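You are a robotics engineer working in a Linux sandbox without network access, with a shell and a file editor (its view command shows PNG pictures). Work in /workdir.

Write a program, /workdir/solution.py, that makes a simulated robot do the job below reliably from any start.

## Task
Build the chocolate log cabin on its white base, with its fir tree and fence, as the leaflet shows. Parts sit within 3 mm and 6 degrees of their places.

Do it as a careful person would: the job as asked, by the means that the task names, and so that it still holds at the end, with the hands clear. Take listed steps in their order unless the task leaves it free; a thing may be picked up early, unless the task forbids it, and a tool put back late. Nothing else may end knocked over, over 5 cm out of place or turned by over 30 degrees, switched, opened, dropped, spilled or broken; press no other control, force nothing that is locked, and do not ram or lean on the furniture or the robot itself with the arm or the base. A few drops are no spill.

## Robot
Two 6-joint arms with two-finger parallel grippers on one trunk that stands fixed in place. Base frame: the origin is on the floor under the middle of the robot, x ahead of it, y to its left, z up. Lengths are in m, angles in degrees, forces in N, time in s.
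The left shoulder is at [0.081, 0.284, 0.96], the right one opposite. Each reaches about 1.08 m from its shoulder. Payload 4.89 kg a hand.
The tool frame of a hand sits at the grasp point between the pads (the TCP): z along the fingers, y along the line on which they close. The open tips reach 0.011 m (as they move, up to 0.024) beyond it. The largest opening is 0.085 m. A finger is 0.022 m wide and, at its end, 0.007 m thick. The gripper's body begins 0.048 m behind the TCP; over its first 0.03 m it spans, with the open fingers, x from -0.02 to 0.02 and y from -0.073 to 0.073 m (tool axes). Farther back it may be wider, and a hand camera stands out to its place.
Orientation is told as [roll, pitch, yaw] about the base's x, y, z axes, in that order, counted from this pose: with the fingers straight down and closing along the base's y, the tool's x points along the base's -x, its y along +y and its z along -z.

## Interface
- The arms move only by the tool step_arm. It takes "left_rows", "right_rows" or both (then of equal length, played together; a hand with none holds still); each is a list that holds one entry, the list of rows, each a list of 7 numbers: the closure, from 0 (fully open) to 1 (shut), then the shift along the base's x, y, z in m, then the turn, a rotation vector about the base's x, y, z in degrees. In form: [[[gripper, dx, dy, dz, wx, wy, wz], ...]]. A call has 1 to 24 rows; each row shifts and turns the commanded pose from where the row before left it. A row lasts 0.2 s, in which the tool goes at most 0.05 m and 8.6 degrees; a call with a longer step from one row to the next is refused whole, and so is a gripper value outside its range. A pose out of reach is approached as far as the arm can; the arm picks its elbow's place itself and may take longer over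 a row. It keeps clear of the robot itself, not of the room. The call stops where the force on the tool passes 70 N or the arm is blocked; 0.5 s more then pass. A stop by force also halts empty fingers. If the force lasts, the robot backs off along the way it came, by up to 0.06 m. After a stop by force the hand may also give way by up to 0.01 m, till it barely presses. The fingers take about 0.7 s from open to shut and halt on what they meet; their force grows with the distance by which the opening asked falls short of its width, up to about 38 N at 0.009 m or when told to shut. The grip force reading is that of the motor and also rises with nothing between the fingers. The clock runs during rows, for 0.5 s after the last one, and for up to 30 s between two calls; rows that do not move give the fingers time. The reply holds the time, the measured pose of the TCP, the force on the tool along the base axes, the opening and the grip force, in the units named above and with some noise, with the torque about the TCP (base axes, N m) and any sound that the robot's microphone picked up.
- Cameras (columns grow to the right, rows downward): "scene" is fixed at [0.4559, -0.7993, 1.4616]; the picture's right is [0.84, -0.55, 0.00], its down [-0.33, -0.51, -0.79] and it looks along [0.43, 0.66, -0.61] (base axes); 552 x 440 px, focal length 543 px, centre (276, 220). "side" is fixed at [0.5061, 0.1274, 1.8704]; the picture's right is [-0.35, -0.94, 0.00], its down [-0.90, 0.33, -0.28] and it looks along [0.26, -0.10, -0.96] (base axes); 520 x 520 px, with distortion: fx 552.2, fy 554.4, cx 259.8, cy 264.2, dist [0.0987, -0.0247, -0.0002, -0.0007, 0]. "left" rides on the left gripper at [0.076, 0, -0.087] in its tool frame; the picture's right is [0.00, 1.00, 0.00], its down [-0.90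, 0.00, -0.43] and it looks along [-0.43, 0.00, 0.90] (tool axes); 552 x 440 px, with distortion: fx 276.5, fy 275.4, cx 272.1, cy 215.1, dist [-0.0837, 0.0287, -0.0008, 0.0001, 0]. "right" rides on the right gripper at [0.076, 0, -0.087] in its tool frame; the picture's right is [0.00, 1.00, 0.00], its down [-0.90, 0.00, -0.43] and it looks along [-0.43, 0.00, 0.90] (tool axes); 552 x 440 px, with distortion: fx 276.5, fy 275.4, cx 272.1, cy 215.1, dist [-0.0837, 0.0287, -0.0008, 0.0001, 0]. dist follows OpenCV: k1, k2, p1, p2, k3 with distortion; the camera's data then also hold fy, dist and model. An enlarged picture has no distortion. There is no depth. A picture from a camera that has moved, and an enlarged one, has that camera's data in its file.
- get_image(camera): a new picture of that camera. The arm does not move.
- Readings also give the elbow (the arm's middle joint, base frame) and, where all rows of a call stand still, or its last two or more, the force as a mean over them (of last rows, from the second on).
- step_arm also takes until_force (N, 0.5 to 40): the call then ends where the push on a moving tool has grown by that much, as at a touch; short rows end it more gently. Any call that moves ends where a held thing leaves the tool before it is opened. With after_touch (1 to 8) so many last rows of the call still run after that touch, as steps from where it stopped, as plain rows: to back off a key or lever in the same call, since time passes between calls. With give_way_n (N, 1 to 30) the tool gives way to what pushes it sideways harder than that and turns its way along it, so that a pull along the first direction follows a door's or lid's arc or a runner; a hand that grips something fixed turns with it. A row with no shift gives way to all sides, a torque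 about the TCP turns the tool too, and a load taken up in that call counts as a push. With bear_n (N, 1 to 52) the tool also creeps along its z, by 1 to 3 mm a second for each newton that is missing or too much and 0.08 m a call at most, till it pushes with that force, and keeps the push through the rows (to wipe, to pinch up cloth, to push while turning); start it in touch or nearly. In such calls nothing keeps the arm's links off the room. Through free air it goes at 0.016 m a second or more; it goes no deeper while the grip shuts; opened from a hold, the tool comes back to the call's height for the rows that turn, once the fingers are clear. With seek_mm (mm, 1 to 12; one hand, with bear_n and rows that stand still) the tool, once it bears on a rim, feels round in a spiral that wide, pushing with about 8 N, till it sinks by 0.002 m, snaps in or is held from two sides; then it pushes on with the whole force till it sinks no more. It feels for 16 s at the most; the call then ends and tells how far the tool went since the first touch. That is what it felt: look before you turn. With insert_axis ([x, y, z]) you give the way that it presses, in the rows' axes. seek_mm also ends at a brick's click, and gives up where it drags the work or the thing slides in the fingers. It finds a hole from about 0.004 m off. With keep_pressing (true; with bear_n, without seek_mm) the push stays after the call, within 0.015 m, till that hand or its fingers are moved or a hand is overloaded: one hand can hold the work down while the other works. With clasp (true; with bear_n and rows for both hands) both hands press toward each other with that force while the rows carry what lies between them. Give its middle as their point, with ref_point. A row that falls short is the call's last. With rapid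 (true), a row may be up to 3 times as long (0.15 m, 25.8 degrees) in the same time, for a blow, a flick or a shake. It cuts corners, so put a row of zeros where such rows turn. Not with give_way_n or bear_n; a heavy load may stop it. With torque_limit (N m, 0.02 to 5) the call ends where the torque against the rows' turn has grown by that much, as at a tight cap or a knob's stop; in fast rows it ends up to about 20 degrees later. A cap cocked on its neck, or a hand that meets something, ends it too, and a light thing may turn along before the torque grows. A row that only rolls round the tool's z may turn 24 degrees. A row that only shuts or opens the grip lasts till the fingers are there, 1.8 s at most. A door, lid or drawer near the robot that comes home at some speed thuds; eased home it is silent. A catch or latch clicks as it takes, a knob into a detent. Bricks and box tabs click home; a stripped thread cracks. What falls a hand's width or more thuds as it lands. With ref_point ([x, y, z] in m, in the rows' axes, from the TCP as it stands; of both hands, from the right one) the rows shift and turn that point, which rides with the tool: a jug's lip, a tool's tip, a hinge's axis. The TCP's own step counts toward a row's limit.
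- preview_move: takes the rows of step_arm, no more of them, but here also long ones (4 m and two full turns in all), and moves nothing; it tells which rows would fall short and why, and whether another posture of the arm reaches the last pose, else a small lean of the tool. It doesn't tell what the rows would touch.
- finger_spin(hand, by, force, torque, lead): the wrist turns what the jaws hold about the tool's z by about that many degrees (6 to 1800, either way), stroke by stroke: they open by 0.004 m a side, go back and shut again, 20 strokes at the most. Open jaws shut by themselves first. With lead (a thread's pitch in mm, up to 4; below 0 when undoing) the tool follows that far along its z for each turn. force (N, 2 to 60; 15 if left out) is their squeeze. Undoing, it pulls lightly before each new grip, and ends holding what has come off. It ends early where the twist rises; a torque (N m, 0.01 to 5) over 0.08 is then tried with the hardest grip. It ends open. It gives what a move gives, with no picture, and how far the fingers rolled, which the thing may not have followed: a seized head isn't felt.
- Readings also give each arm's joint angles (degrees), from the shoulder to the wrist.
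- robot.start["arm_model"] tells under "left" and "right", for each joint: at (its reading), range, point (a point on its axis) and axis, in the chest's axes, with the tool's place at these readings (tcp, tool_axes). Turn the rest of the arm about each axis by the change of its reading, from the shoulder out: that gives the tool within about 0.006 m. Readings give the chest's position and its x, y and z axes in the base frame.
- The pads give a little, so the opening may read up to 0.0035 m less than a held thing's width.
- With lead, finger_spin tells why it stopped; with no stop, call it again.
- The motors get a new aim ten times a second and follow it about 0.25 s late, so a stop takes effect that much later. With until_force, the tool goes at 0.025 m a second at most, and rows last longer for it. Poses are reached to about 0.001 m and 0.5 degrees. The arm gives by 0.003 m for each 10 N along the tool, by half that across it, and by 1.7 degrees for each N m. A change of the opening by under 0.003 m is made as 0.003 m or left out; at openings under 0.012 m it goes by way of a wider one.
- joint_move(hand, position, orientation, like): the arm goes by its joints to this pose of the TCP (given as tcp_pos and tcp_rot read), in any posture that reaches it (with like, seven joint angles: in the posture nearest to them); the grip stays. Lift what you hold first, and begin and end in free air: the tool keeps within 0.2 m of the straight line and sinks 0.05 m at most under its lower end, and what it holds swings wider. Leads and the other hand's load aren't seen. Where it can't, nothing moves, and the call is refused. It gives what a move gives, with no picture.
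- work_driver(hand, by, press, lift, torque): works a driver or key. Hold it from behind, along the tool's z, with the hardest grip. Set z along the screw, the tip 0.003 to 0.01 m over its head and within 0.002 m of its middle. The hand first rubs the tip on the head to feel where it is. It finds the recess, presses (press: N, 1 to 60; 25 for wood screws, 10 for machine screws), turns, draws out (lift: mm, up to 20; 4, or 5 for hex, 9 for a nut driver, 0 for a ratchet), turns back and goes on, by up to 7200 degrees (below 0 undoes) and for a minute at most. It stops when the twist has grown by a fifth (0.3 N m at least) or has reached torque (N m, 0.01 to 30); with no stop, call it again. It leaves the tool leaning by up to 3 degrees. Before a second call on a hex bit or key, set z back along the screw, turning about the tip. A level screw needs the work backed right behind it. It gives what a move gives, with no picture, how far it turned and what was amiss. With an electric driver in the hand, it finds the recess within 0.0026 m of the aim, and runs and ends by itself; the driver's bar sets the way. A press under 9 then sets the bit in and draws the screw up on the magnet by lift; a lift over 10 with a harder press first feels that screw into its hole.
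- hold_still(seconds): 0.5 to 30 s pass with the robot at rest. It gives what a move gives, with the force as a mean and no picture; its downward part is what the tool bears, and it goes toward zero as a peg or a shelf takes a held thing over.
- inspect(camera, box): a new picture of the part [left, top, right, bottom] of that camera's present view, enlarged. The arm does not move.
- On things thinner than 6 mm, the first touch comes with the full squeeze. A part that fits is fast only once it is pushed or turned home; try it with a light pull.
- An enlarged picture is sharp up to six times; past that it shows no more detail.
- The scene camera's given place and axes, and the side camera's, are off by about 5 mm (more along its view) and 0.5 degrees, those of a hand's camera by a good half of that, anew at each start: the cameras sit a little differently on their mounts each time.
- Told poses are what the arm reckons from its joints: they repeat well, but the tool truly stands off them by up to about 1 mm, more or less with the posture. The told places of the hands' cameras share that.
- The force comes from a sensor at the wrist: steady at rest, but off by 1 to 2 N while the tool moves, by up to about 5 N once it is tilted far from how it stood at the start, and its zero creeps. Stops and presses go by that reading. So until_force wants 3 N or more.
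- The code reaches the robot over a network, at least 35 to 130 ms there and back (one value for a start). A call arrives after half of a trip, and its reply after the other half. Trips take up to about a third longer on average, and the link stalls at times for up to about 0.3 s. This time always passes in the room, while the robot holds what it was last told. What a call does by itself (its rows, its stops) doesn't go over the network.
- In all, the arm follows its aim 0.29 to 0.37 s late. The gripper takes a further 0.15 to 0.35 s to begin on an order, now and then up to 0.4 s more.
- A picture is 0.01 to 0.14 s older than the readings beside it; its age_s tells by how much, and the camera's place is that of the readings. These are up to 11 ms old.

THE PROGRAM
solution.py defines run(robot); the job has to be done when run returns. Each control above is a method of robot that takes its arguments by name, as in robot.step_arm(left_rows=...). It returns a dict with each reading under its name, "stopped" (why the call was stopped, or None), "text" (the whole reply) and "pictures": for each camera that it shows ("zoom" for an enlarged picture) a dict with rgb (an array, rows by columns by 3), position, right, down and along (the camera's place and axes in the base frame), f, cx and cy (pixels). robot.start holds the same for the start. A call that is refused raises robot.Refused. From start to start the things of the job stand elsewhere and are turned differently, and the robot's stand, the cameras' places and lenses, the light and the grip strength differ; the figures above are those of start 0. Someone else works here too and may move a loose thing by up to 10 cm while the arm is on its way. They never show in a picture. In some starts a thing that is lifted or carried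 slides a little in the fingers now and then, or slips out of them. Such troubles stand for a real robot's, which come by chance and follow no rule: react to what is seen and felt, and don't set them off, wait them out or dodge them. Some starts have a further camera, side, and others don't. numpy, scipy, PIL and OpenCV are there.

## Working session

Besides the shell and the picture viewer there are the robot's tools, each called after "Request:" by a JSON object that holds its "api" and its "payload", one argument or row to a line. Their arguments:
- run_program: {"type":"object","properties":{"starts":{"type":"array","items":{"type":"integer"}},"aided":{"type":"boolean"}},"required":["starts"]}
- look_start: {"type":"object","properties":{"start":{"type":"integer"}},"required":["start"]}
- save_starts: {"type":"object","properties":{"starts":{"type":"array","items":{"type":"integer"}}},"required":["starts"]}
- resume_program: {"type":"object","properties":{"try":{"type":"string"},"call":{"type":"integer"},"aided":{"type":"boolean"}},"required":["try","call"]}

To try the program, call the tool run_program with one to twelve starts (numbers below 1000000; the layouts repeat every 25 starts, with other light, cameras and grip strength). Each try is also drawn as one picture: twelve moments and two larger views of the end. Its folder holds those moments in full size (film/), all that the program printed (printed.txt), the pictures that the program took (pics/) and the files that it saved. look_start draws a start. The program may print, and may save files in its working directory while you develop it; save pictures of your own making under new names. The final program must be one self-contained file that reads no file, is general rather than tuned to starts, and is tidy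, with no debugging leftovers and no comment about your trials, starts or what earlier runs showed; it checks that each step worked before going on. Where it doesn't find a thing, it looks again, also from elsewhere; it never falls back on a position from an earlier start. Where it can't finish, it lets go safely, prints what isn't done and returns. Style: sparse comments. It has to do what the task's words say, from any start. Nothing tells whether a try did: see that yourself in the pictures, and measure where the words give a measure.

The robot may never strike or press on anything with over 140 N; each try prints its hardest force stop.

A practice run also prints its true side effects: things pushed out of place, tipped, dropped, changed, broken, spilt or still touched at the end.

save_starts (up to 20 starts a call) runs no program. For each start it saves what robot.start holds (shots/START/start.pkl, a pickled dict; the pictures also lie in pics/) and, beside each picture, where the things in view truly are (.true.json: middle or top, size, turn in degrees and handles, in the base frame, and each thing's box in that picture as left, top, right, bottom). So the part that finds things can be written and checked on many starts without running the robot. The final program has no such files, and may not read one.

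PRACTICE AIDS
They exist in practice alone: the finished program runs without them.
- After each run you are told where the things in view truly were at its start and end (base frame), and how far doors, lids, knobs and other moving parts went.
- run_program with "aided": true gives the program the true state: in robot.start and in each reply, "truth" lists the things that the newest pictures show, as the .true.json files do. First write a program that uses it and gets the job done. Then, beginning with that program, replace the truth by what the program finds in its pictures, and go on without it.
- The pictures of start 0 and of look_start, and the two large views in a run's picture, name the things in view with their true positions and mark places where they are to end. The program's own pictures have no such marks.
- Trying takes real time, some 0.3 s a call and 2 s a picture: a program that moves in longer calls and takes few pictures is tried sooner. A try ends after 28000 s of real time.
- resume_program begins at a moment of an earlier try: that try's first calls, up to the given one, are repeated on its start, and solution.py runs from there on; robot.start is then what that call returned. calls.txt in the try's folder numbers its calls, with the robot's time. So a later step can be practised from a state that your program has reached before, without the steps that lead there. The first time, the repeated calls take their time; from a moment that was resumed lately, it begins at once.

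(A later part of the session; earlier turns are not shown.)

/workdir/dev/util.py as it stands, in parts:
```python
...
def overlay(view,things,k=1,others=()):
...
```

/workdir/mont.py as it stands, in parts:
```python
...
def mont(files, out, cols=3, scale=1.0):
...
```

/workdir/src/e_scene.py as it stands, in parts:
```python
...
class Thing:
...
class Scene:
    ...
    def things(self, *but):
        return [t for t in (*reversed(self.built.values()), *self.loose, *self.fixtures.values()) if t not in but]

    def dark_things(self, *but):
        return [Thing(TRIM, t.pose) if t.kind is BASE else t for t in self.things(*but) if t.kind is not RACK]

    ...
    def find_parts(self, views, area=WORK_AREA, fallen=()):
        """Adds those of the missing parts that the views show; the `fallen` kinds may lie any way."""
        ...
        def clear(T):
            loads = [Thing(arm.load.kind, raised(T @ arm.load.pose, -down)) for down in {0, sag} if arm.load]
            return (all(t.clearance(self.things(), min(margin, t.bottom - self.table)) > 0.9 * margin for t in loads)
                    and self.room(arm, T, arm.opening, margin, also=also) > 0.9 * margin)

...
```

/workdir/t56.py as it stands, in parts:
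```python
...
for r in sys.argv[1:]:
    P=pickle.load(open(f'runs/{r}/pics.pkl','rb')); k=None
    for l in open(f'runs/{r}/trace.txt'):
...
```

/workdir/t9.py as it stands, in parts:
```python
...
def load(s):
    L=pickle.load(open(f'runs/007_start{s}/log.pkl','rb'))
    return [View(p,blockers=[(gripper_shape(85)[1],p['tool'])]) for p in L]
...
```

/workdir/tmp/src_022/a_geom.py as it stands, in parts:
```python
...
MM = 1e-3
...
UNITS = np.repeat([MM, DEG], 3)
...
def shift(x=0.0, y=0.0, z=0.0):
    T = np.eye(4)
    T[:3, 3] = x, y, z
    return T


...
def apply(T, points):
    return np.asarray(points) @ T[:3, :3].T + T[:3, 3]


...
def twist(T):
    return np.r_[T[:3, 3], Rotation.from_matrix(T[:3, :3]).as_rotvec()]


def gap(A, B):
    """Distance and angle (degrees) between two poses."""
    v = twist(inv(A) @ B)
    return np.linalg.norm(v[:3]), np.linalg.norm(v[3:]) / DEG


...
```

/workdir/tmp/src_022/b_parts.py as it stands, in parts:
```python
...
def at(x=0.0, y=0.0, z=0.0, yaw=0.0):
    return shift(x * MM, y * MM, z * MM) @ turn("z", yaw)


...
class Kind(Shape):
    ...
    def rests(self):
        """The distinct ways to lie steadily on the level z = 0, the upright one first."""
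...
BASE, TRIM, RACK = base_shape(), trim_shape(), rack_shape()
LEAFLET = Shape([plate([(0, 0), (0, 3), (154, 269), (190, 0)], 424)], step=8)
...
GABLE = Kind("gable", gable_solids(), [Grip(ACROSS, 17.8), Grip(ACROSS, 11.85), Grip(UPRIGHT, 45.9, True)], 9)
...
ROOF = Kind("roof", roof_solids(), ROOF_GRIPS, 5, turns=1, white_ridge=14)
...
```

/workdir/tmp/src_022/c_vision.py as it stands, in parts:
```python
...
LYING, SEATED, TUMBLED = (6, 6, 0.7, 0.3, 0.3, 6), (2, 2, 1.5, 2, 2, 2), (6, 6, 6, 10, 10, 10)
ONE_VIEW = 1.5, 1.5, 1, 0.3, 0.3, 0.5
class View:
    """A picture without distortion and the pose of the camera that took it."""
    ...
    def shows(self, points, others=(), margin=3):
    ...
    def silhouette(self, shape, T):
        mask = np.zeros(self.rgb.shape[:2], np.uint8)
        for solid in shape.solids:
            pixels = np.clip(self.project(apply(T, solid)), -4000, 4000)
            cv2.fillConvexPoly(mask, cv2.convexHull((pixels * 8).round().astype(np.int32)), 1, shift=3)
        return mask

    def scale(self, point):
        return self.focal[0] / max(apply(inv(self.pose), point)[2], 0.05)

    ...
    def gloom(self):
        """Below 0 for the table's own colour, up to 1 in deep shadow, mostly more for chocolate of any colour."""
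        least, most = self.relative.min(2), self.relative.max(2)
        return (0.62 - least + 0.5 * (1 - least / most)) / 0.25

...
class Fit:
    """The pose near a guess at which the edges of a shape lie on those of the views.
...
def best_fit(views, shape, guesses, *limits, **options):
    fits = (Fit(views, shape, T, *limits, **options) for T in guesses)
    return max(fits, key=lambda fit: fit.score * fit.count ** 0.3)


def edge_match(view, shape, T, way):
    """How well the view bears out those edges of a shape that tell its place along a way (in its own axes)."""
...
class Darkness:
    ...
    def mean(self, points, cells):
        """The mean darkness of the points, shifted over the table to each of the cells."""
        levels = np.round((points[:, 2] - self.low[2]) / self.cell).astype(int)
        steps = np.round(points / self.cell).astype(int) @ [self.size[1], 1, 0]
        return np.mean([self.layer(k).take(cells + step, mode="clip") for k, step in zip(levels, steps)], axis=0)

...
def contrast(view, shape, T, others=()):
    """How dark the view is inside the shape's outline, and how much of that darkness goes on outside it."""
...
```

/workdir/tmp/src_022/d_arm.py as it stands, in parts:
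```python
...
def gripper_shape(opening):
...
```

```bash
cd /workdir && cat src/b_parts.py; grep -n "def picture" -A32 src/d_arm.py; grep -n "def calibrate" -A45 src/d_arm.py
```

```text
# ---------------------------------------------------------------- the kit (mm)

SLAB, SILL, COURSE, SOCKET, TRUNK, RACK_TOP, RACK_FLOOR = 25.0, 29.7, 9.0, 7.0, 13.5, 18.0, 6.0
CABIN, HALF_LONG, HALF_SHORT, PEG = (-32.0, 16.0), 45.0, 32.0, 36.0
LOG_SIDE = [(8.9, 3.1), (7.6, 6.4), (3.5, 8.9)]


def at(x=0.0, y=0.0, z=0.0, yaw=0.0):
    return shift(x * MM, y * MM, z * MM) @ turn("z", yaw)


def notched(notch, section):
    end = notch + 19.3
    stretches = (-end, -notch - 10), (10 - notch, notch - 10), (notch + 10, end)
    return ([bar(section, ends) for ends in stretches]
            + [box(span(x, 20), span(0, 17.8), span(0, 9)) for x in (-notch, notch)])


def log_solids(notch):
    return notched(notch, mirrored(LOG_SIDE + [(y, -z) for y, z in LOG_SIDE]))


def gable_solids():
    beam = notched(HALF_SHORT, mirrored([(8.5, 4.5)] + [(y, -z) for y, z in LOG_SIDE]))
    return beam + [plate(mirrored([(46.1, 4.5), (46.1, 8.9), (0, 37)]), 11.85)]


def roof_solids():
    ends = span(0, 132)
    slopes = [bar([(y, 0), (y, 5.9), (0, 41.7), (0, 35.5)], ends) for y in (-57.9, 57.9)]
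    ridge = bar(mirrored([(8, 36), (8, 50.7), (5.2, 53.5)]), ends)
    peg = box(span(PEG, 11), span(0, 11), (52, 62.6)) + box(span(PEG, 8.1), span(0, 8.1), [64.6])
    return slopes + [ridge, peg]


def tenon(half, foot):
    return [(half - 1.2, foot), (half, foot + 1.2)]


def fence_solids():
    post = mirrored(tenon(4.9, 0) + [(4.9, 37.4)])
    return ([plate([(x + middle, z) for x, z in post], 7.85) for middle in (-24, 24)]
            + [box(span(0, 71.4), span(0, 5.7), z) for z in ((13.8, 20.3), (26.7, 33.3))])


def tree_solids(slot_on_top):
    tiers = [[(4.5, 0), (30, 0), (15, 22), (4.5, 22)], [(4.5, 22), (24, 22), (10, 42), (4.5, 42)],
             [(4.5, 42), (17, 42), (5.8, 62), (4.5, 59 if slot_on_top else 62)]]
    outlines = [[(side * x, z) for x, z in tier] for tier in tiers for side in (-1, 1)]
    if slot_on_top:
        outlines += [mirrored([(4.5, 0), (4.5, 31)]), mirrored(tenon(15, -TRUNK) + [(15, 0)])]
    else:
        outlines += [mirrored([(4.5, 31), (4.5, 62)]), mirrored([(5.8, 62), (0, 76)])]
    return [plate(outline, 7.85) for outline in outlines]


def sill_solids():
    return [apply(at(CABIN[0] + x, CABIN[1], SILL, 90), np.array(solid) * MM) / MM
            for x in (-HALF_LONG, HALF_LONG) for solid in log_solids(HALF_SHORT)]


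def base_shape():
    solids = [box(span(0, 259.7), span(0, 179.6), (0, 8.4)), box(span(0, 232), span(0, 152), (1, SLAB))]
    sockets = (-32, -31, 31.4), (76, 34, 31.4), (42, -52, 11.4), (90, -52, 11.4)
    return Shape(solids + sill_solids(), [e for x, y, n in sockets for e in rim(span(x, n), span(y, 9.4), SLAB)])


def trim_shape():
    """The dark pieces of the base."""
    return Shape([box(span(x, 14), span(0, 180), (0, 8.4)) for x in (-123, 123)]
                 + [box(span(0, 260), span(y, 14), (0, 8.4)) for y in (-83, 83)] + sill_solids(), step=50)


def rack_shape():
    slots = (0, 0, 33), (95, 0, 61), (10, 51.2, 33), (105, 51.2, 63)
    marks = [e for x, y, n in slots for e in rim(span(x, n), span(y, 10.2), RACK_TOP)]
    return Shape([box((-32.4, 155), (-19, 70), (0, RACK_TOP))], marks)


class Kind(Shape):
    """A kind of part. Each of the `grips` gives axes along whose y it can be pinched, and its width there;
    `entry` is the height over its seat at which it meets its neighbours; from `glide` it slides home by itself."""

    def __init__(self, name, solids, grips, entry, glide=0, turns=2, reversible=False, white_ridge=0, **options):
        super().__init__(solids, **options)
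        self.name, self.grips, self.entry, self.glide = name, grips, entry * MM, glide * MM
        self.symmetries = [turn("x", over) @ turn("z", 360 * k / turns)
                           for over in (0, 180)[:1 + reversible] for k in range(turns)]
        cloud = np.array(box(*np.linspace(self.low, self.high, 30).T))
        cloud = cloud[self.distance(cloud) < 0.01 * MM]
        self.centre = cloud.mean(0)
        dark = cloud[(self.distance(cloud) < -MM) & (abs(cloud[:, 1]) >= white_ridge * MM)]
        dark = np.random.default_rng(0).permutation(dark)[:60]
        self.dark_points = dark[np.argsort(np.linalg.norm(dark - self.centre, axis=1))]
        self.outline = np.vstack([self.outline, [solid.mean(0) for solid in self.solids]])

    def rests(self):
        """The distinct ways to lie steadily on the level z = 0, the upright one first."""
        rests = []
        for plane in sorted(ConvexHull(self.corners).equations, key=lambda plane: plane[2]):
            if any(T[2, :3] @ S[:3, :3] @ plane[:3] < -0.999 for T in rests for S in self.symmetries):
                continue
            T = frame(Rotation.align_vectors([-UP], [plane[:3]])[0].as_matrix(), -plane[3] * UP)
            corners, centre = apply(T, self.corners), apply(T, self.centre)
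            foot = ConvexHull(corners[corners[:, 2] < 0.05 * MM, :2])
            if -(foot.equations @ [*centre[:2], 1]).max() > 0.1 * centre[2]:
                rests.append(T)
        return rests

    def period(self, T):
        """The least turn about the vertical that leaves the part looking the same."""
        return 360 / sum(T[2, :3] @ S[:3, :3] @ T[2, :3] > 0.999 for S in self.symmetries)

    def doubles(self, T):
        """The poses that are hard to tell from this one at a distance."""
        if self is CHIMNEY:
            return [T @ turn("x", 90), T @ turn("y", 90)]
        return [T @ turn("x", roll) for roll in range(30, 180, 30) if self.grips is LOG_GRIPS]

    def miss(self, T, place):
        """Distance and angle from a place, whichever way round the part is."""
        return min((gap(T @ shift(*self.middle), place @ S @ shift(*self.middle)) for S in self.symmetries),
                   key=lambda miss: miss[1])


ACROSS, ENDWISE, UPRIGHT = np.eye(4), turn("z", 90), turn("x", 90)
Grip = collections.namedtuple("Grip", "axes width on_corners", defaults=[False])
LOG_GRIPS = [Grip(turn("x", roll), 18.8 if roll % 90 else 17.8) for roll in (0, 21.5, 58.6, 90, -58.6, -21.5)]
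ROOF_GRIPS = [Grip(ACROSS, 16)] + [Grip(at(z=6.3) @ turn("x", roll), 5.2) for roll in (-58.4, 58.4)]
TREE_GRIPS = [Grip(ACROSS, 7.85), Grip(ENDWISE, 48, True), Grip(ENDWISE, 34, True)]
FENCE_GRIPS = [Grip(ACROSS, 5.7), Grip(ENDWISE, 71.4), Grip(at(z=4.85) @ UPRIGHT, 19.5)]

BASE, TRIM, RACK = base_shape(), trim_shape(), rack_shape()
LEAFLET = Shape([plate([(0, 0), (0, 3), (154, 269), (190, 0)], 424)], step=8)
LONG_LOG = Kind("long log", log_solids(HALF_LONG), LOG_GRIPS, 9, reversible=True)
SHORT_LOG = Kind("short log", log_solids(HALF_SHORT), LOG_GRIPS, 9, reversible=True)
GABLE = Kind("gable", gable_solids(), [Grip(ACROSS, 17.8), Grip(ACROSS, 11.85), Grip(UPRIGHT, 45.9, True)], 9)
DOOR = Kind("door", [plate(mirrored(tenon(15, 0) + [(15, 43.3), (11.9, 50.8), (4.8, 54.9)]), 7.85)],
            [Grip(ENDWISE, 30), Grip(ACROSS, 7.85)], SOCKET, step=1.5)
ROOF = Kind("roof", roof_solids(), ROOF_GRIPS, 5, turns=1, white_ridge=14)
ROOF_PEG = Shape(roof_solids()[-1:], step=1)
CHIMNEY = Kind("chimney", [box(span(0, 21), span(0, 21), span(0, 26))], [Grip(ACROSS, 21), Grip(ENDWISE, 21)], 11.5,
               turns=4, reversible=True, marks=[e for z in (-13, 13) for e in rim((-7, 7), (-7, 7), z)], step=1.5)
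LOWER_TREE = Kind("lower tree half", tree_solids(True), TREE_GRIPS + [Grip(ENDWISE, 30)], SOCKET, step=2)
UPPER_TREE = Kind("upper tree half", tree_solids(False), TREE_GRIPS, 62, glide=16, step=2)
FENCE = Kind("fence", fence_solids(), FENCE_GRIPS, SOCKET, step=2)
IN_RACK = {DOOR: at(0, 0, RACK_FLOOR), FENCE: at(95, 0, RACK_FLOOR),
           LOWER_TREE: at(10, 51.2, RACK_FLOOR + TRUNK), UPPER_TREE: at(105, 51.2, RACK_FLOOR)}


def leaflet_steps():
    """Each part in the leaflet's order, with its pose on the base."""
    steps = []
    for course, kind in enumerate([LONG_LOG, SHORT_LOG] * 2 + [LONG_LOG, GABLE], 1):
        for side in (-1, 1):
            place = at(0, side * HALF_SHORT) if kind is LONG_LOG else at(side * HALF_LONG, yaw=90)
            steps.append((kind, at(*CABIN, SILL + course * COURSE) @ place))
    roof, tree = at(*CABIN, SILL + 6 * COURSE + 0.8), at(76, 34, SLAB - SOCKET + TRUNK)
    return steps + [(DOOR, at(-32, -31, SLAB - SOCKET)), (ROOF, roof), (CHIMNEY, roof @ at(PEG, 0, 66.5)),
                    (LOWER_TREE, tree), (UPPER_TREE, tree @ turn("z", 90)), (FENCE, at(66, -52, SLAB - SOCKET))]


STEPS = leaflet_steps()
227:    def picture(self, points, bare=False):
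228-        """An enlarged view of the points from where the hand is; unless `bare`, the load counts as in the way."""
229-        q = apply(inv(self.pose @ self.camera), points)
230-        pixels = q[:, :2] / np.maximum(q[:, 2:], 0.02) * self.lens["f"] + [self.lens["cx"], self.lens["cy"]]
231-        size = np.array(self.lens["rgb"].shape[1::-1])
232-        low, high = np.clip(pixels.min(0), 0, size), np.clip(pixels.max(0), 0, size)
233-        half = size / 2 * np.clip(((high - low) / size).max(), 0.2, 1)
234-        middle = np.clip((low + high) / 2, half, size - half)
235-        window = [int(round(v)) for v in (*(middle - half), *(middle + half))]
236-        picture = self.robot.inspect(camera=self.name, box=window)["pictures"]["zoom"]
237-        self.note_mount(picture)
238-        self.pose = camera_pose(picture) @ inv(self.told_mount)
239-        return View(picture, self.mount, [self.hand, self.held] if self.load and not bare else [self.hand])
240-
241-    def calibrate(self, base_views, base, finger_views):
242-        """Finds how the camera truly sits on the hand. Returns the base's pose, or None if the views disagree."""
243-        def sighting(view, fit, doubt):
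244-            spread = np.linalg.inv(fit.info) + np.diag((doubt * UNITS) ** 2)
245-            return inv(view.pose) @ fit.pose, np.linalg.cholesky(np.linalg.inv(spread)).T
246-
247-        fits = [(v, best_fit([v], BASE, scattered(base, 8), (8, 8, 8, 1, 1, 3), 8 * MM)) for v in base_views]
248-        trace("base scores", np.array([f.score for _, f in fits]))
249-        sightings = [(v.told, None, *sighting(v, fit, np.repeat([0.3, 0.05], 3))) for v, fit in fits if fit.score > 0.4]
250-        count = len(sightings)
251-        if count < 4:
252-            return None
253-        for view, tool, opening in finger_views:
254-            fit = Fit([view], pad_shape(opening), tool, (3, 3, 3, 0.4, 0.4, 0.4), 6 * MM)
255-            trace("finger score", fit.score)
256-            if fit.score > 0.35:
257-                sightings.append((view.told, tool, *sighting(view, fit, np.repeat([0.25, 0.4], 3))))
258-
259-        def misses(x):
241:    def calibrate(self, base_views, base, finger_views):
242-        """Finds how the camera truly sits on the hand. Returns the base's pose, or None if the views disagree."""
243-        def sighting(view, fit, doubt):
244-            spread = np.linalg.inv(fit.info) + np.diag((doubt * UNITS) ** 2)
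245-            return inv(view.pose) @ fit.pose, np.linalg.cholesky(np.linalg.inv(spread)).T
246-
247-        fits = [(v, best_fit([v], BASE, scattered(base, 8), (8, 8, 8, 1, 1, 3), 8 * MM)) for v in base_views]
248-        trace("base scores", np.array([f.score for _, f in fits]))
249-        sightings = [(v.told, None, *sighting(v, fit, np.repeat([0.3, 0.05], 3))) for v, fit in fits if fit.score > 0.4]
250-        count = len(sightings)
251-        if count < 4:
252-            return None
253-        for view, tool, opening in finger_views:
254-            fit = Fit([view], pad_shape(opening), tool, (3, 3, 3, 0.4, 0.4, 0.4), 6 * MM)
255-            trace("finger score", fit.score)
256-            if fit.score > 0.35:
257-                sightings.append((view.told, tool, *sighting(view, fit, np.repeat([0.25, 0.4], 3))))
258-
259-        def misses(x):
260-            mount, moved = motion(x[:6] * UNITS), base @ motion(x[6:] * UNITS)
261-            level = np.r_[x[:6] / np.repeat([3, 0.4], 3), moved[2, :2] / (0.03 * DEG), (moved[2, 3] - TABLE) / MM]
262-            return np.concatenate([weight @ twist(inv(moved if T is None else T) @ told @ mount @ seen)
263-                                   for told, T, seen, weight in sightings] + [level])
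264-
265-        result = least_squares(misses, np.zeros(12), loss="soft_l1", f_scale=2)
266-        trace("calibration", self.name, result.x, "\n", result.fun[:-9].reshape(-1, 6))
267-        if abs(result.fun[:6 * count]).max() > 7:
268-            return None
269-        self.mount = motion(result.x[:6] * UNITS)
270-        return base @ motion(result.x[6:] * UNITS)
271-
272-
```

```bash
cd /workdir && cat > tmp/j524.py <<'E'
import sys; sys.path.insert(0,'/workdir')
from dev.util import *
import json
def V(i):
    f=f'runs/023_start524/pics/{i:03d}_zoom.png'
    return View(dict(json.load(open(f[:-3]+'json')),rgb=cv2.imread(f)[...,::-1]))
ims=[]
for i in (376,378,380,382,384,386,388,391,394,396,398,400,402):
    v=V(i)
    f=best_fit([v],GABLE,[at(893,305,740,a)@GABLE.rests[0]@at(x,y) for a in range(60,130,10) for x in(-5,0,5) for y in (-5,0,5)],(6,6,3,.5,.5,6),6*MM)
    c=contrast(v,GABLE,f.pose)
    inside=v.silhouette(GABLE,f.pose)
    print(i,round(f.score,2),f.count,np.array(c),round((f.score+c[0]-c[1])/2,2),'median inner',np.median(v.gloom[inside>0]).round(2),twist(f.pose)/UNITS)
    if i in (380,386,388,391):
        ims+=[cv2.resize(overlay(v,[(GABLE,f.pose)]),(400,320)),cv2.resize(cv2.applyColorMap(np.clip(v.gloom*100+50,0,255).astype(np.uint8),cv2.COLORMAP_JET),(400,320))]
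mont(ims,'tmp/a.png',4,1)
E
OMP_NUM_THREADS=1 python tmp/j524.py
```

```text
376 0.52 323 [0.83 0.42] 0.46 median inner 1.94 [895.86 304.99 742.48  -0.44  -0.06  84.53]
378 0.47 296 [0.94 0.28] 0.56 median inner 1.8 [892.43 308.25 745.92   0.14   0.17  84.61]
380 0.43 286 [0.96 0.31] 0.54 median inner 2.03 [891.87 301.74 744.65  -0.04  -0.    84.5 ]
382 0.53 288 [0.92 0.01] 0.72 median inner 1.99 [896.79 303.78 744.99   0.24   0.41  84.47]
384 0.5 324 [0.75 0.44] 0.41 median inner 1.97 [899.44 305.73 746.8   -0.32  -0.29  84.31]
386 0.47 300 [0.88 0.62] 0.37 median inner 1.4 [898.64 305.32 746.41   0.01   0.13  84.36]
388 0.44 284 [0.96 0.32] 0.54 median inner 1.95 [891.74 301.51 744.8   -0.05   0.    84.51]
391 0.46 322 [0.8  0.41] 0.43 median inner 1.96 [895.35 305.18 743.14  -0.15   0.14  84.45]
394 0.56 322 [0.81 0.42] 0.48 median inner 1.67 [895.6  305.   742.83  -0.24  -0.2   84.62]
396 0.56 295 [0.91 0.18] 0.64 median inner 1.74 [892.45 308.39 746.73   0.03   0.1   84.45]
398 0.44 279 [0.94 0.31] 0.53 median inner 1.85 [891.93 301.67 744.56  -0.16  -0.18  84.43]
400 0.57 285 [0.89 0.  ] 0.73 median inner 1.85 [896.81 303.99 745.25   0.18   0.22  84.46]
402 0.52 323 [0.74 0.47] 0.4 median inner 1.82 [899.57 306.1  746.61  -0.26  -0.25  84.36]
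```

View /workdir/tmp/a.png

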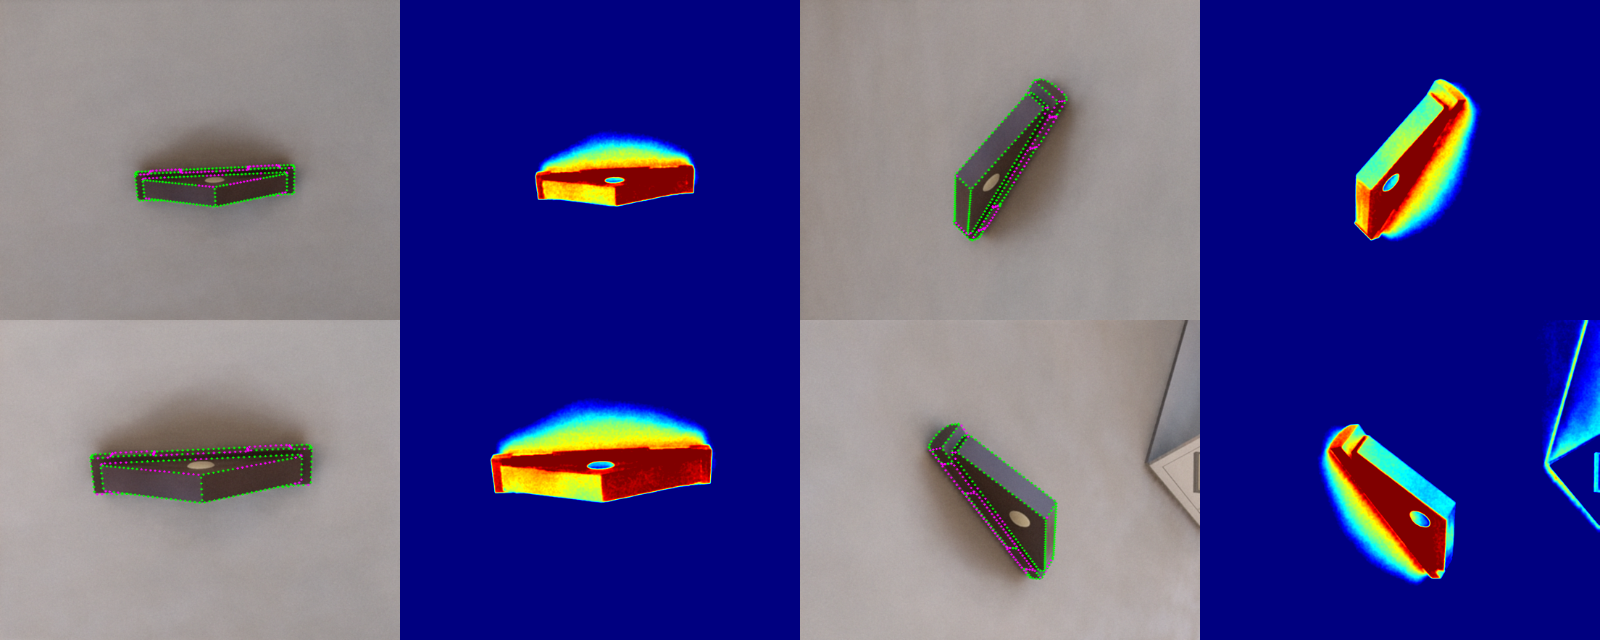

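```bash
cd /workdir && ls -d runs/*/ | wc -l; ls runs/*/pics.pkl | wc -l; df -h . | tail -1; cat runs/0{19,20,21,22}_*/trace.txt | grep -E "\] found" | sed -E 's/^\[[^]]*\] found //' | awk '{k=$1; for(i=1;i<=NF;i++) if($i ~ /^0\./){print k,$i; break}}' | python -c "
import sys,collections,numpy as np
d=collections.defaultdict(list)
for l in sys.stdin: k,v=l.split(); d[k].append(float(v))
for k,v in d.items(): print(k,len(v),np.sort(v)[:10],np.median(v))
"; grep -E "dismissed" runs/0{19,20,21,22}_*/trace.txt | cut -c1-100 | head -20; grep -hE "  study" runs/0{19,20,21,22}_*/trace.txt | sed -E 's/  +/ /g' | cut -c1-80 | awk '{print $5,$6,$7,$8,$9}' | sort | tr '\n' ';'; echo; grep -hE "  refit" runs/0{19,20,21,22}_*/trace.txt | awk '{print $5}' | sort -n | head -40 | tr '\n' ' '; ls tmp/*.py | wc -l; ls *.py dev
```

```text
101
69
/dev/vda        252G  5.9G   76G   8% /
door 27 [0.6  0.6  0.6  0.64 0.65 0.65 0.65 0.65 0.66 0.67] 0.69
lower 27 [0.63 0.63 0.64 0.64 0.65 0.65 0.65 0.67 0.67 0.67] 0.69
fence 28 [0.61 0.62 0.63 0.63 0.63 0.63 0.64 0.65 0.65 0.65] 0.66
upper 29 [0.58 0.59 0.6  0.61 0.62 0.62 0.63 0.63 0.63 0.64] 0.65
roof 27 [0.58 0.63 0.64 0.65 0.65 0.67 0.68 0.68 0.69 0.7 ] 0.71
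chimney 27 [0.7  0.71 0.73 0.75 0.75 0.75 0.76 0.77 0.77 0.77] 0.79
long 175 [0.45 0.48 0.49 0.5  0.5  0.51 0.51 0.52 0.52 0.52] 0.67
short 113 [0.53 0.54 0.54 0.55 0.56 0.57 0.57 0.58 0.58 0.59] 0.66
gable 56 [0.4  0.43 0.48 0.54 0.56 0.56 0.57 0.58 0.58 0.58] 0.665
runs/019_start24/trace.txt:[61 92s p27]   dismissed gable
runs/021_start40/trace.txt:[61 90s p27]   dismissed long log
runs/021_start40/trace.txt:[148 292s p56]   dismissed long log
runs/022_start40/trace.txt:[101 186s p43]   dismissed long log
runs/022_start40/trace.txt:[112 213s p48]   dismissed long log
runs/022_start40/trace.txt:[132 255s p58]   dismissed long log
fence [76.44] [ 993.43 -473.71;gable [63.52] [1043.41 400.26 762.63];gable [67.3] [712.92 295.41 746.92];long log [49.19 41.18 41.49;long log [53.16 44.69 48.19;long log [54.28 54.31 42.74;long log [57.38 48.31 47.95;long log [58.84 49.2 39.96;long log [59.46 53.85 53.83;long log [62.02 58.09 56.61;long log [65.68 54.32 54.99;long log [67.26 56.98 56.21;roof [59.89] [ 735.66 -366.79;roof [60.52] [ 702.73 -233.04;roof [60.97] [ 738.99 -401.13;roof [61.31] [ 732.45 -439.33;roof [63.04] [ 765.8 -395.44;roof [63.41] [ 715.32 -318.75;roof [64.15] [ 786.65 -434.43;roof [64.58] [ 699.36 -336.57;roof [64.95] [ 696.93 -312.45;roof [64.96] [ 736.67 -427.44;roof [64.98] [ 707.07 -304.95;roof [65.02] [ 721.23 -300.79;roof [65.04] [ 736.5 -464.75;roof [65.54] [ 736.6 -427.53;roof [65.71] [ 731.59 -284.31;roof [66.04] [ 756.39 -359.52;roof [66.87] [ 728.01 -411.56;roof [67.31] [ 716.13 -328.3;roof [67.64] [ 722.2 -280.24;roof [67.65] [ 770.67 -384.84;roof [68.55] [ 727.39 -396.73;roof [68.68] [ 726.3 -378.99;roof [69.99] [ 724.52 -318.43;roof [70.89] [ 703.42 -379.2;roof [71.71] [ 721.62 -279.77;roof [71.91] [ 704.41 -251.13;roof [72.06] [ 744.98 -455.94;short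 log [61.21 54.3 55.61;short log [63.95 55.63 56.65;short log [63.95 57.51 55.35;upper tree half [77.1] [;upper tree half [82.22] [;
0.0 0.01 0.01 0.01 0.02 0.03 0.24 0.26 0.29 0.32 0.32 0.34 0.35 0.36 0.36 0.38 0.4 0.41 0.42 0.42 0.43 0.43 0.43 0.43 0.43 0.43 0.44 0.44 0.45 0.45 0.45 0.45 0.45 0.45 0.45 0.45 0.45 0.46 0.46 0.46 18
chk.py
chk2.py
fin.py
mont.py
sh.py
solution.py
t1.py
t10.py
t11.py
t12.py
t13.py
t14.py
t15.py
t16.py
t17.py
t18.py
t19.py
t2.py
t20.py
t21.py
t22.py
t23.py
t24.py
t25.py
t26.py
t27.py
t3.py
t30.py
t31.py
t32.py
t33.py
t34.py
t35.py
t36.py
t37.py
t38.py
t39.py
t4.py
t40.py
t41.py
t42.py
t43.py
t5.py
t50.py
t51.py
t52.py
t53.py
t54.py
t55.py
t56.py
t57.py
t6.py
t7.py
t8.py
t9.py
tab.py

dev:
drag.py
drop.py
ed.py
hooks.py
measure.py
mini.py
survey_test.py
trace.py
util.py
```

```bash
cd /workdir && ls runs/*/pics.pkl | cut -d/ -f2 | tr '\n' ' '; cat dev/trace.py; cat > tmp/q.py <<'E'
import sys; sys.path.insert(0,'/workdir')
from dev.util import *
P=pickle.load(open('runs/019_start24/pics.pkl','rb'))
for i,p in enumerate(P[:32]): print(i,p['n'],p['cam'],len(p['things']),end=' | ')
print()
for t in P[8]['truth']: print(t)
E
python tmp/q.py
```

```text
008_start4 011_start1 011_start2 011_start5 011_start7 012_start17 012_start18 012_start8 012_start9 013_start0 013_start1 013_start17 013_start2 013_start20 013_start23 013_start4 013_start9 014_start1 014_start17 014_start2 015_start10 015_start11 015_start3 015_start6 016_start12 016_start13 017_start12 017_start13 017_start14 017_start15 017_start16 017_start17 017_start19 017_start21 018_start0 018_start1 018_start10 018_start17 018_start2 018_start22 018_start24 018_start6 019_start24 019_start28 019_start30 019_start33 020_start26 020_start27 020_start29 020_start32 020_start36 020_start37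 020_start42 020_start43 020_start45 020_start48 020_start49 021_start31 021_start34 021_start35 021_start38 021_start39 021_start40 021_start41 021_start44 022_start25 022_start40 022_start46 022_start47 def trace(*a):
    print(*[np.round(x,2) if isinstance(x,(float,np.floating,np.ndarray)) else x for x in a])
0 3 left 0 | 1 5 left 0 | 2 7 left 0 | 3 9 left 0 | 4 12 right 0 | 5 14 right 0 | 6 16 right 0 | 7 18 right 0 | 8 20 right 0 | 9 22 right 0 | 10 24 right 2 | 11 26 right 2 | 12 28 right 2 | 13 30 right 2 | 14 32 right 2 | 15 34 right 2 | 16 36 right 2 | 17 39 right 2 | 18 41 right 2 | 19 44 left 2 | 20 46 left 2 | 21 48 left 2 | 22 50 left 2 | 23 52 left 2 | 24 54 left 2 | 25 56 left 2 | 26 59 left 2 | 27 61 left 2 | 28 64 left 20 | 29 66 left 20 | 30 71 left 19 | 31 72 left 19 | 
{'name': 'showpiece base', 'centre': [0.753, 0.004, 0.76], 'size': [0.26, 0.18, 0.039], 'yaw': -84.0, 'tilt': 0, 'foot_top_z': [0.74, 0.779]}
{'name': 'long chocolate log', 'centre': [0.641, 0.233, 0.749], 'size': [0.129, 0.018, 0.018], 'yaw': -96.0, 'tilt': 0, 'foot_top_z': [0.74, 0.758]}
{'name': 'long chocolate log', 'centre': [0.693, 0.257, 0.749], 'size': [0.129, 0.018, 0.018], 'yaw': -101.0, 'tilt': 0, 'foot_top_z': [0.74, 0.758]}
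{'name': 'short chocolate log', 'centre': [0.921, 0.439, 0.749], 'size': [0.103, 0.018, 0.018], 'yaw': 171.0, 'tilt': 0, 'foot_top_z': [0.74, 0.758]}
{'name': 'short chocolate log', 'centre': [0.728, 0.396, 0.749], 'size': [0.103, 0.018, 0.018], 'yaw': -102.0, 'tilt': 0, 'foot_top_z': [0.74, 0.758]}
{'name': 'long chocolate log', 'centre': [0.762, 0.252, 0.749], 'size': [0.129, 0.018, 0.018], 'yaw': -79.0, 'tilt': 0, 'foot_top_z': [0.74, 0.758]}
{'name': 'long chocolate log', 'centre': [0.981, 0.123, 0.749], 'size': [0.129, 0.018, 0.018], 'yaw': 106.0, 'tilt': 0, 'foot_top_z': [0.74, 0.758]}
{'name': 'short chocolate log', 'centre': [0.775, 0.397, 0.749], 'size': [0.103, 0.018, 0.018], 'yaw': -89.0, 'tilt': 0, 'foot_top_z': [0.74, 0.758]}
{'name': 'short chocolate log', 'centre': [0.832, 0.342, 0.749], 'size': [0.103, 0.018, 0.018], 'yaw': -115.0, 'tilt': 0, 'foot_top_z': [0.74, 0.758]}
{'name': 'long chocolate log', 'centre': [0.803, 0.546, 0.749], 'size': [0.129, 0.018, 0.018], 'yaw': 10.0, 'tilt': 0, 'foot_top_z': [0.74, 0.758]}
{'name': 'long chocolate log', 'centre': [0.904, 0.002, 0.749], 'size': [0.129, 0.018, 0.018], 'yaw': 96.0, 'tilt': 0, 'foot_top_z': [0.74, 0.758]}
{'name': 'chocolate gable', 'centre': [0.893, 0.305, 0.763], 'size': [0.103, 0.018, 0.046], 'yaw': -96.0, 'tilt': 0, 'foot_top_z': [0.74, 0.786]}
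{'name': 'chocolate gable', 'centre': [1.043, 0.4, 0.763], 'size': [0.103, 0.018, 0.046], 'yaw': -164.0, 'tilt': 0, 'foot_top_z': [0.74, 0.786]}
{'name': 'chocolate roof', 'centre': [0.722, -0.28, 0.772], 'size': [0.132, 0.116, 0.065], 'yaw': 82.0, 'tilt': 0, 'foot_top_z': [0.74, 0.805]}
{'name': 'chocolate chimney', 'centre': [0.987, -0.169, 0.753], 'size': [0.021, 0.021, 0.026], 'yaw': 6.0, 'tilt': 0, 'foot_top_z': [0.74, 0.766]}
{'name': 'chocolate door piece', 'centre': [0.835, -0.263, 0.773], 'size': [0.03, 0.008, 0.055], 'yaw': -88.0, 'tilt': 0, 'foot_top_z': [0.746, 0.801]}
```

```bash
cd /workdir && mkdir -p ds && cat > tmp/mkds.py <<'E'
import sys,os; sys.path.insert(0,'/workdir')
from dev.util import *
import dev.util as U
U.trace=lambda *a:None
REC=[]
def judge(self, views, kind, guess, slack=LYING, reach=6 * MM, but=None):
    others, middle = self.things(but), apply(guess, kind.middle)
    others = [t for t in others if np.linalg.norm(t.middle - middle) < t.kind.radius + 0.15]
    worth = [v.shows(apply(guess, kind.dark_points), others).mean() ** 3 * v.scale(middle) for v in views]
    views = [views[k] for k in np.argsort(worth)[::-1][:3] if worth[k] > 0.3 * max(worth)]
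    def appraise(T):
        fit = Fit(views, kind, T, slack, reach, others)
        if fit.count < 25:
            return -1.0, 0.0, T, []
        alone = [(v, Fit([v], kind, fit.pose, ONE_VIEW, 2.4 * MM, others)) for v in views]
        marks = [(f.score, np.subtract(*contrast(v, kind, f.pose, self.dark_things(but))),
                  edge_match(v, kind, f.pose, (1, 0, 0))) for v, f in alone]
        sharp, dark, ends = np.average(marks, 0, [f.count + 1 for _, f in alone])
        return sharp + dark + ends - 8 * gap(fit.pose, guess)[0], (sharp + dark) / 2, fit.pose, [(v.i,f.pose,f.score,f.count,m[2]) for (v,f),m in zip(alone,marks)]
    _, merit, pose, _ = first = appraise(guess)
    further = [appraise(pose @ shift(x)) for x in (-reach, reach) if merit > 0.3]
    _, merit, pose, det = max([first, *further], key=lambda entry: entry[0])
    if det: REC.append(dict(kind=kind.name,pose=pose,merit=merit,det=det,final=but is not None,dark=[('trim' if t.kind is TRIM else 'leaflet' if t.kind is LEAFLET else t.kind.name,t.pose) for t in self.dark_things(but)]))
    return merit, Thing(kind, pose, kind is ROOF)
Scene.judge=judge
for r in sys.argv[1:]:
    if os.path.exists(f'ds/{r}.pkl'): continue
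    P=pickle.load(open(f'runs/{r}/pics.pkl','rb'))
    first=next((i for i,p in enumerate(P) if len(p['things'])>10),None)
    if first is None or not P[0].get('truth'): print('skip',r); continue
    mounts={p['cam']:p['mount'] for p in P[first:]}
    S0=[p for p in P[:first] if len(p['things'])==0]
    if len(mounts)<2: print('skip',r); continue
    truth={}
    for p in P[:first]:
        for t in p['truth'] or []:
            if 'centre' in t: truth[(t['name'],tuple(t['centre']))]=t
    V=[]
    for i,p in enumerate(S0):
        p['mount']=mounts[p['cam']]
        v=View(dict(p,rgb=cv2.imdecode(p['rgb'],1)),p['mount'],[(gripper_shape(round(p['opening']))[1],p['tool'])]); v.i=i; V.append(v)
    S=Scene(); S.table=P[first]['table']
    for n,T,b in P[first]['things']:
        if n in('base','rack','leaflet'): S.fixtures[KINDS[n]]=Thing(KINDS[n],T)
    del P
    REC.clear(); S.find_parts(V)
    pickle.dump(dict(pics=S0,rec=list(REC),truth=list(truth.values()),table=S.table,fixtures=[(n,S.fixtures[KINDS[n]].pose) for n in('base','rack','leaflet') if KINDS[n] in S.fixtures]),open(f'ds/{r}.pkl','wb'))
    print(r,len(REC),len(S.loose),flush=True)
E
L=$(ls runs/*/pics.pkl | cut -d/ -f2 | tac | awk -F_ '!s[$2]++' | tac); echo $L | wc -w
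echo $L | tr ' ' '\n' | OMP_NUM_THREADS=1 timeout 570 xargs -P2 -n6 python tmp/mkds.py 2>&1 | tr '\n' ';'
```

```text
50
011_start5 165 18;013_start4 131 18;011_start7 121 18;013_start9 183 18;015_start11 130 18;012_start18 169 17;015_start3 129 18;012_start8 152 18;017_start12 156 18;013_start20 226 18;017_start13 125 18;013_start23 174 18;017_start14 196 18;018_start1 121 18;018_start10 128 18;017_start15 155 18;017_start16 126 18;018_start17 123 18;018_start2 130 18;017_start19 166 18;018_start22 133 18;017_start21 129 18;018_start0 136 18;018_start6 155 18;020_start29 126 18;019_start24 235 17;020_start32 121 18;019_start28 135 18;020_start36 145 18;019_start30 127 18;020_start37 115 18;019_start33 123 18;020_start42 136 18;020_start26 166 18;020_start43 125 18;020_start27 140 18;020_start45 164 17;021_start38 179 17;020_start48 177 18;021_start39 176 18;020_start49 135 18;021_start41 163 18;021_start31 141 18;021_start44 151 18;022_start25 133 18;021_start34 197 18;021_start35 136 18;022_start40 222 17;022_start46 153 18;022_start47 132 18;
```

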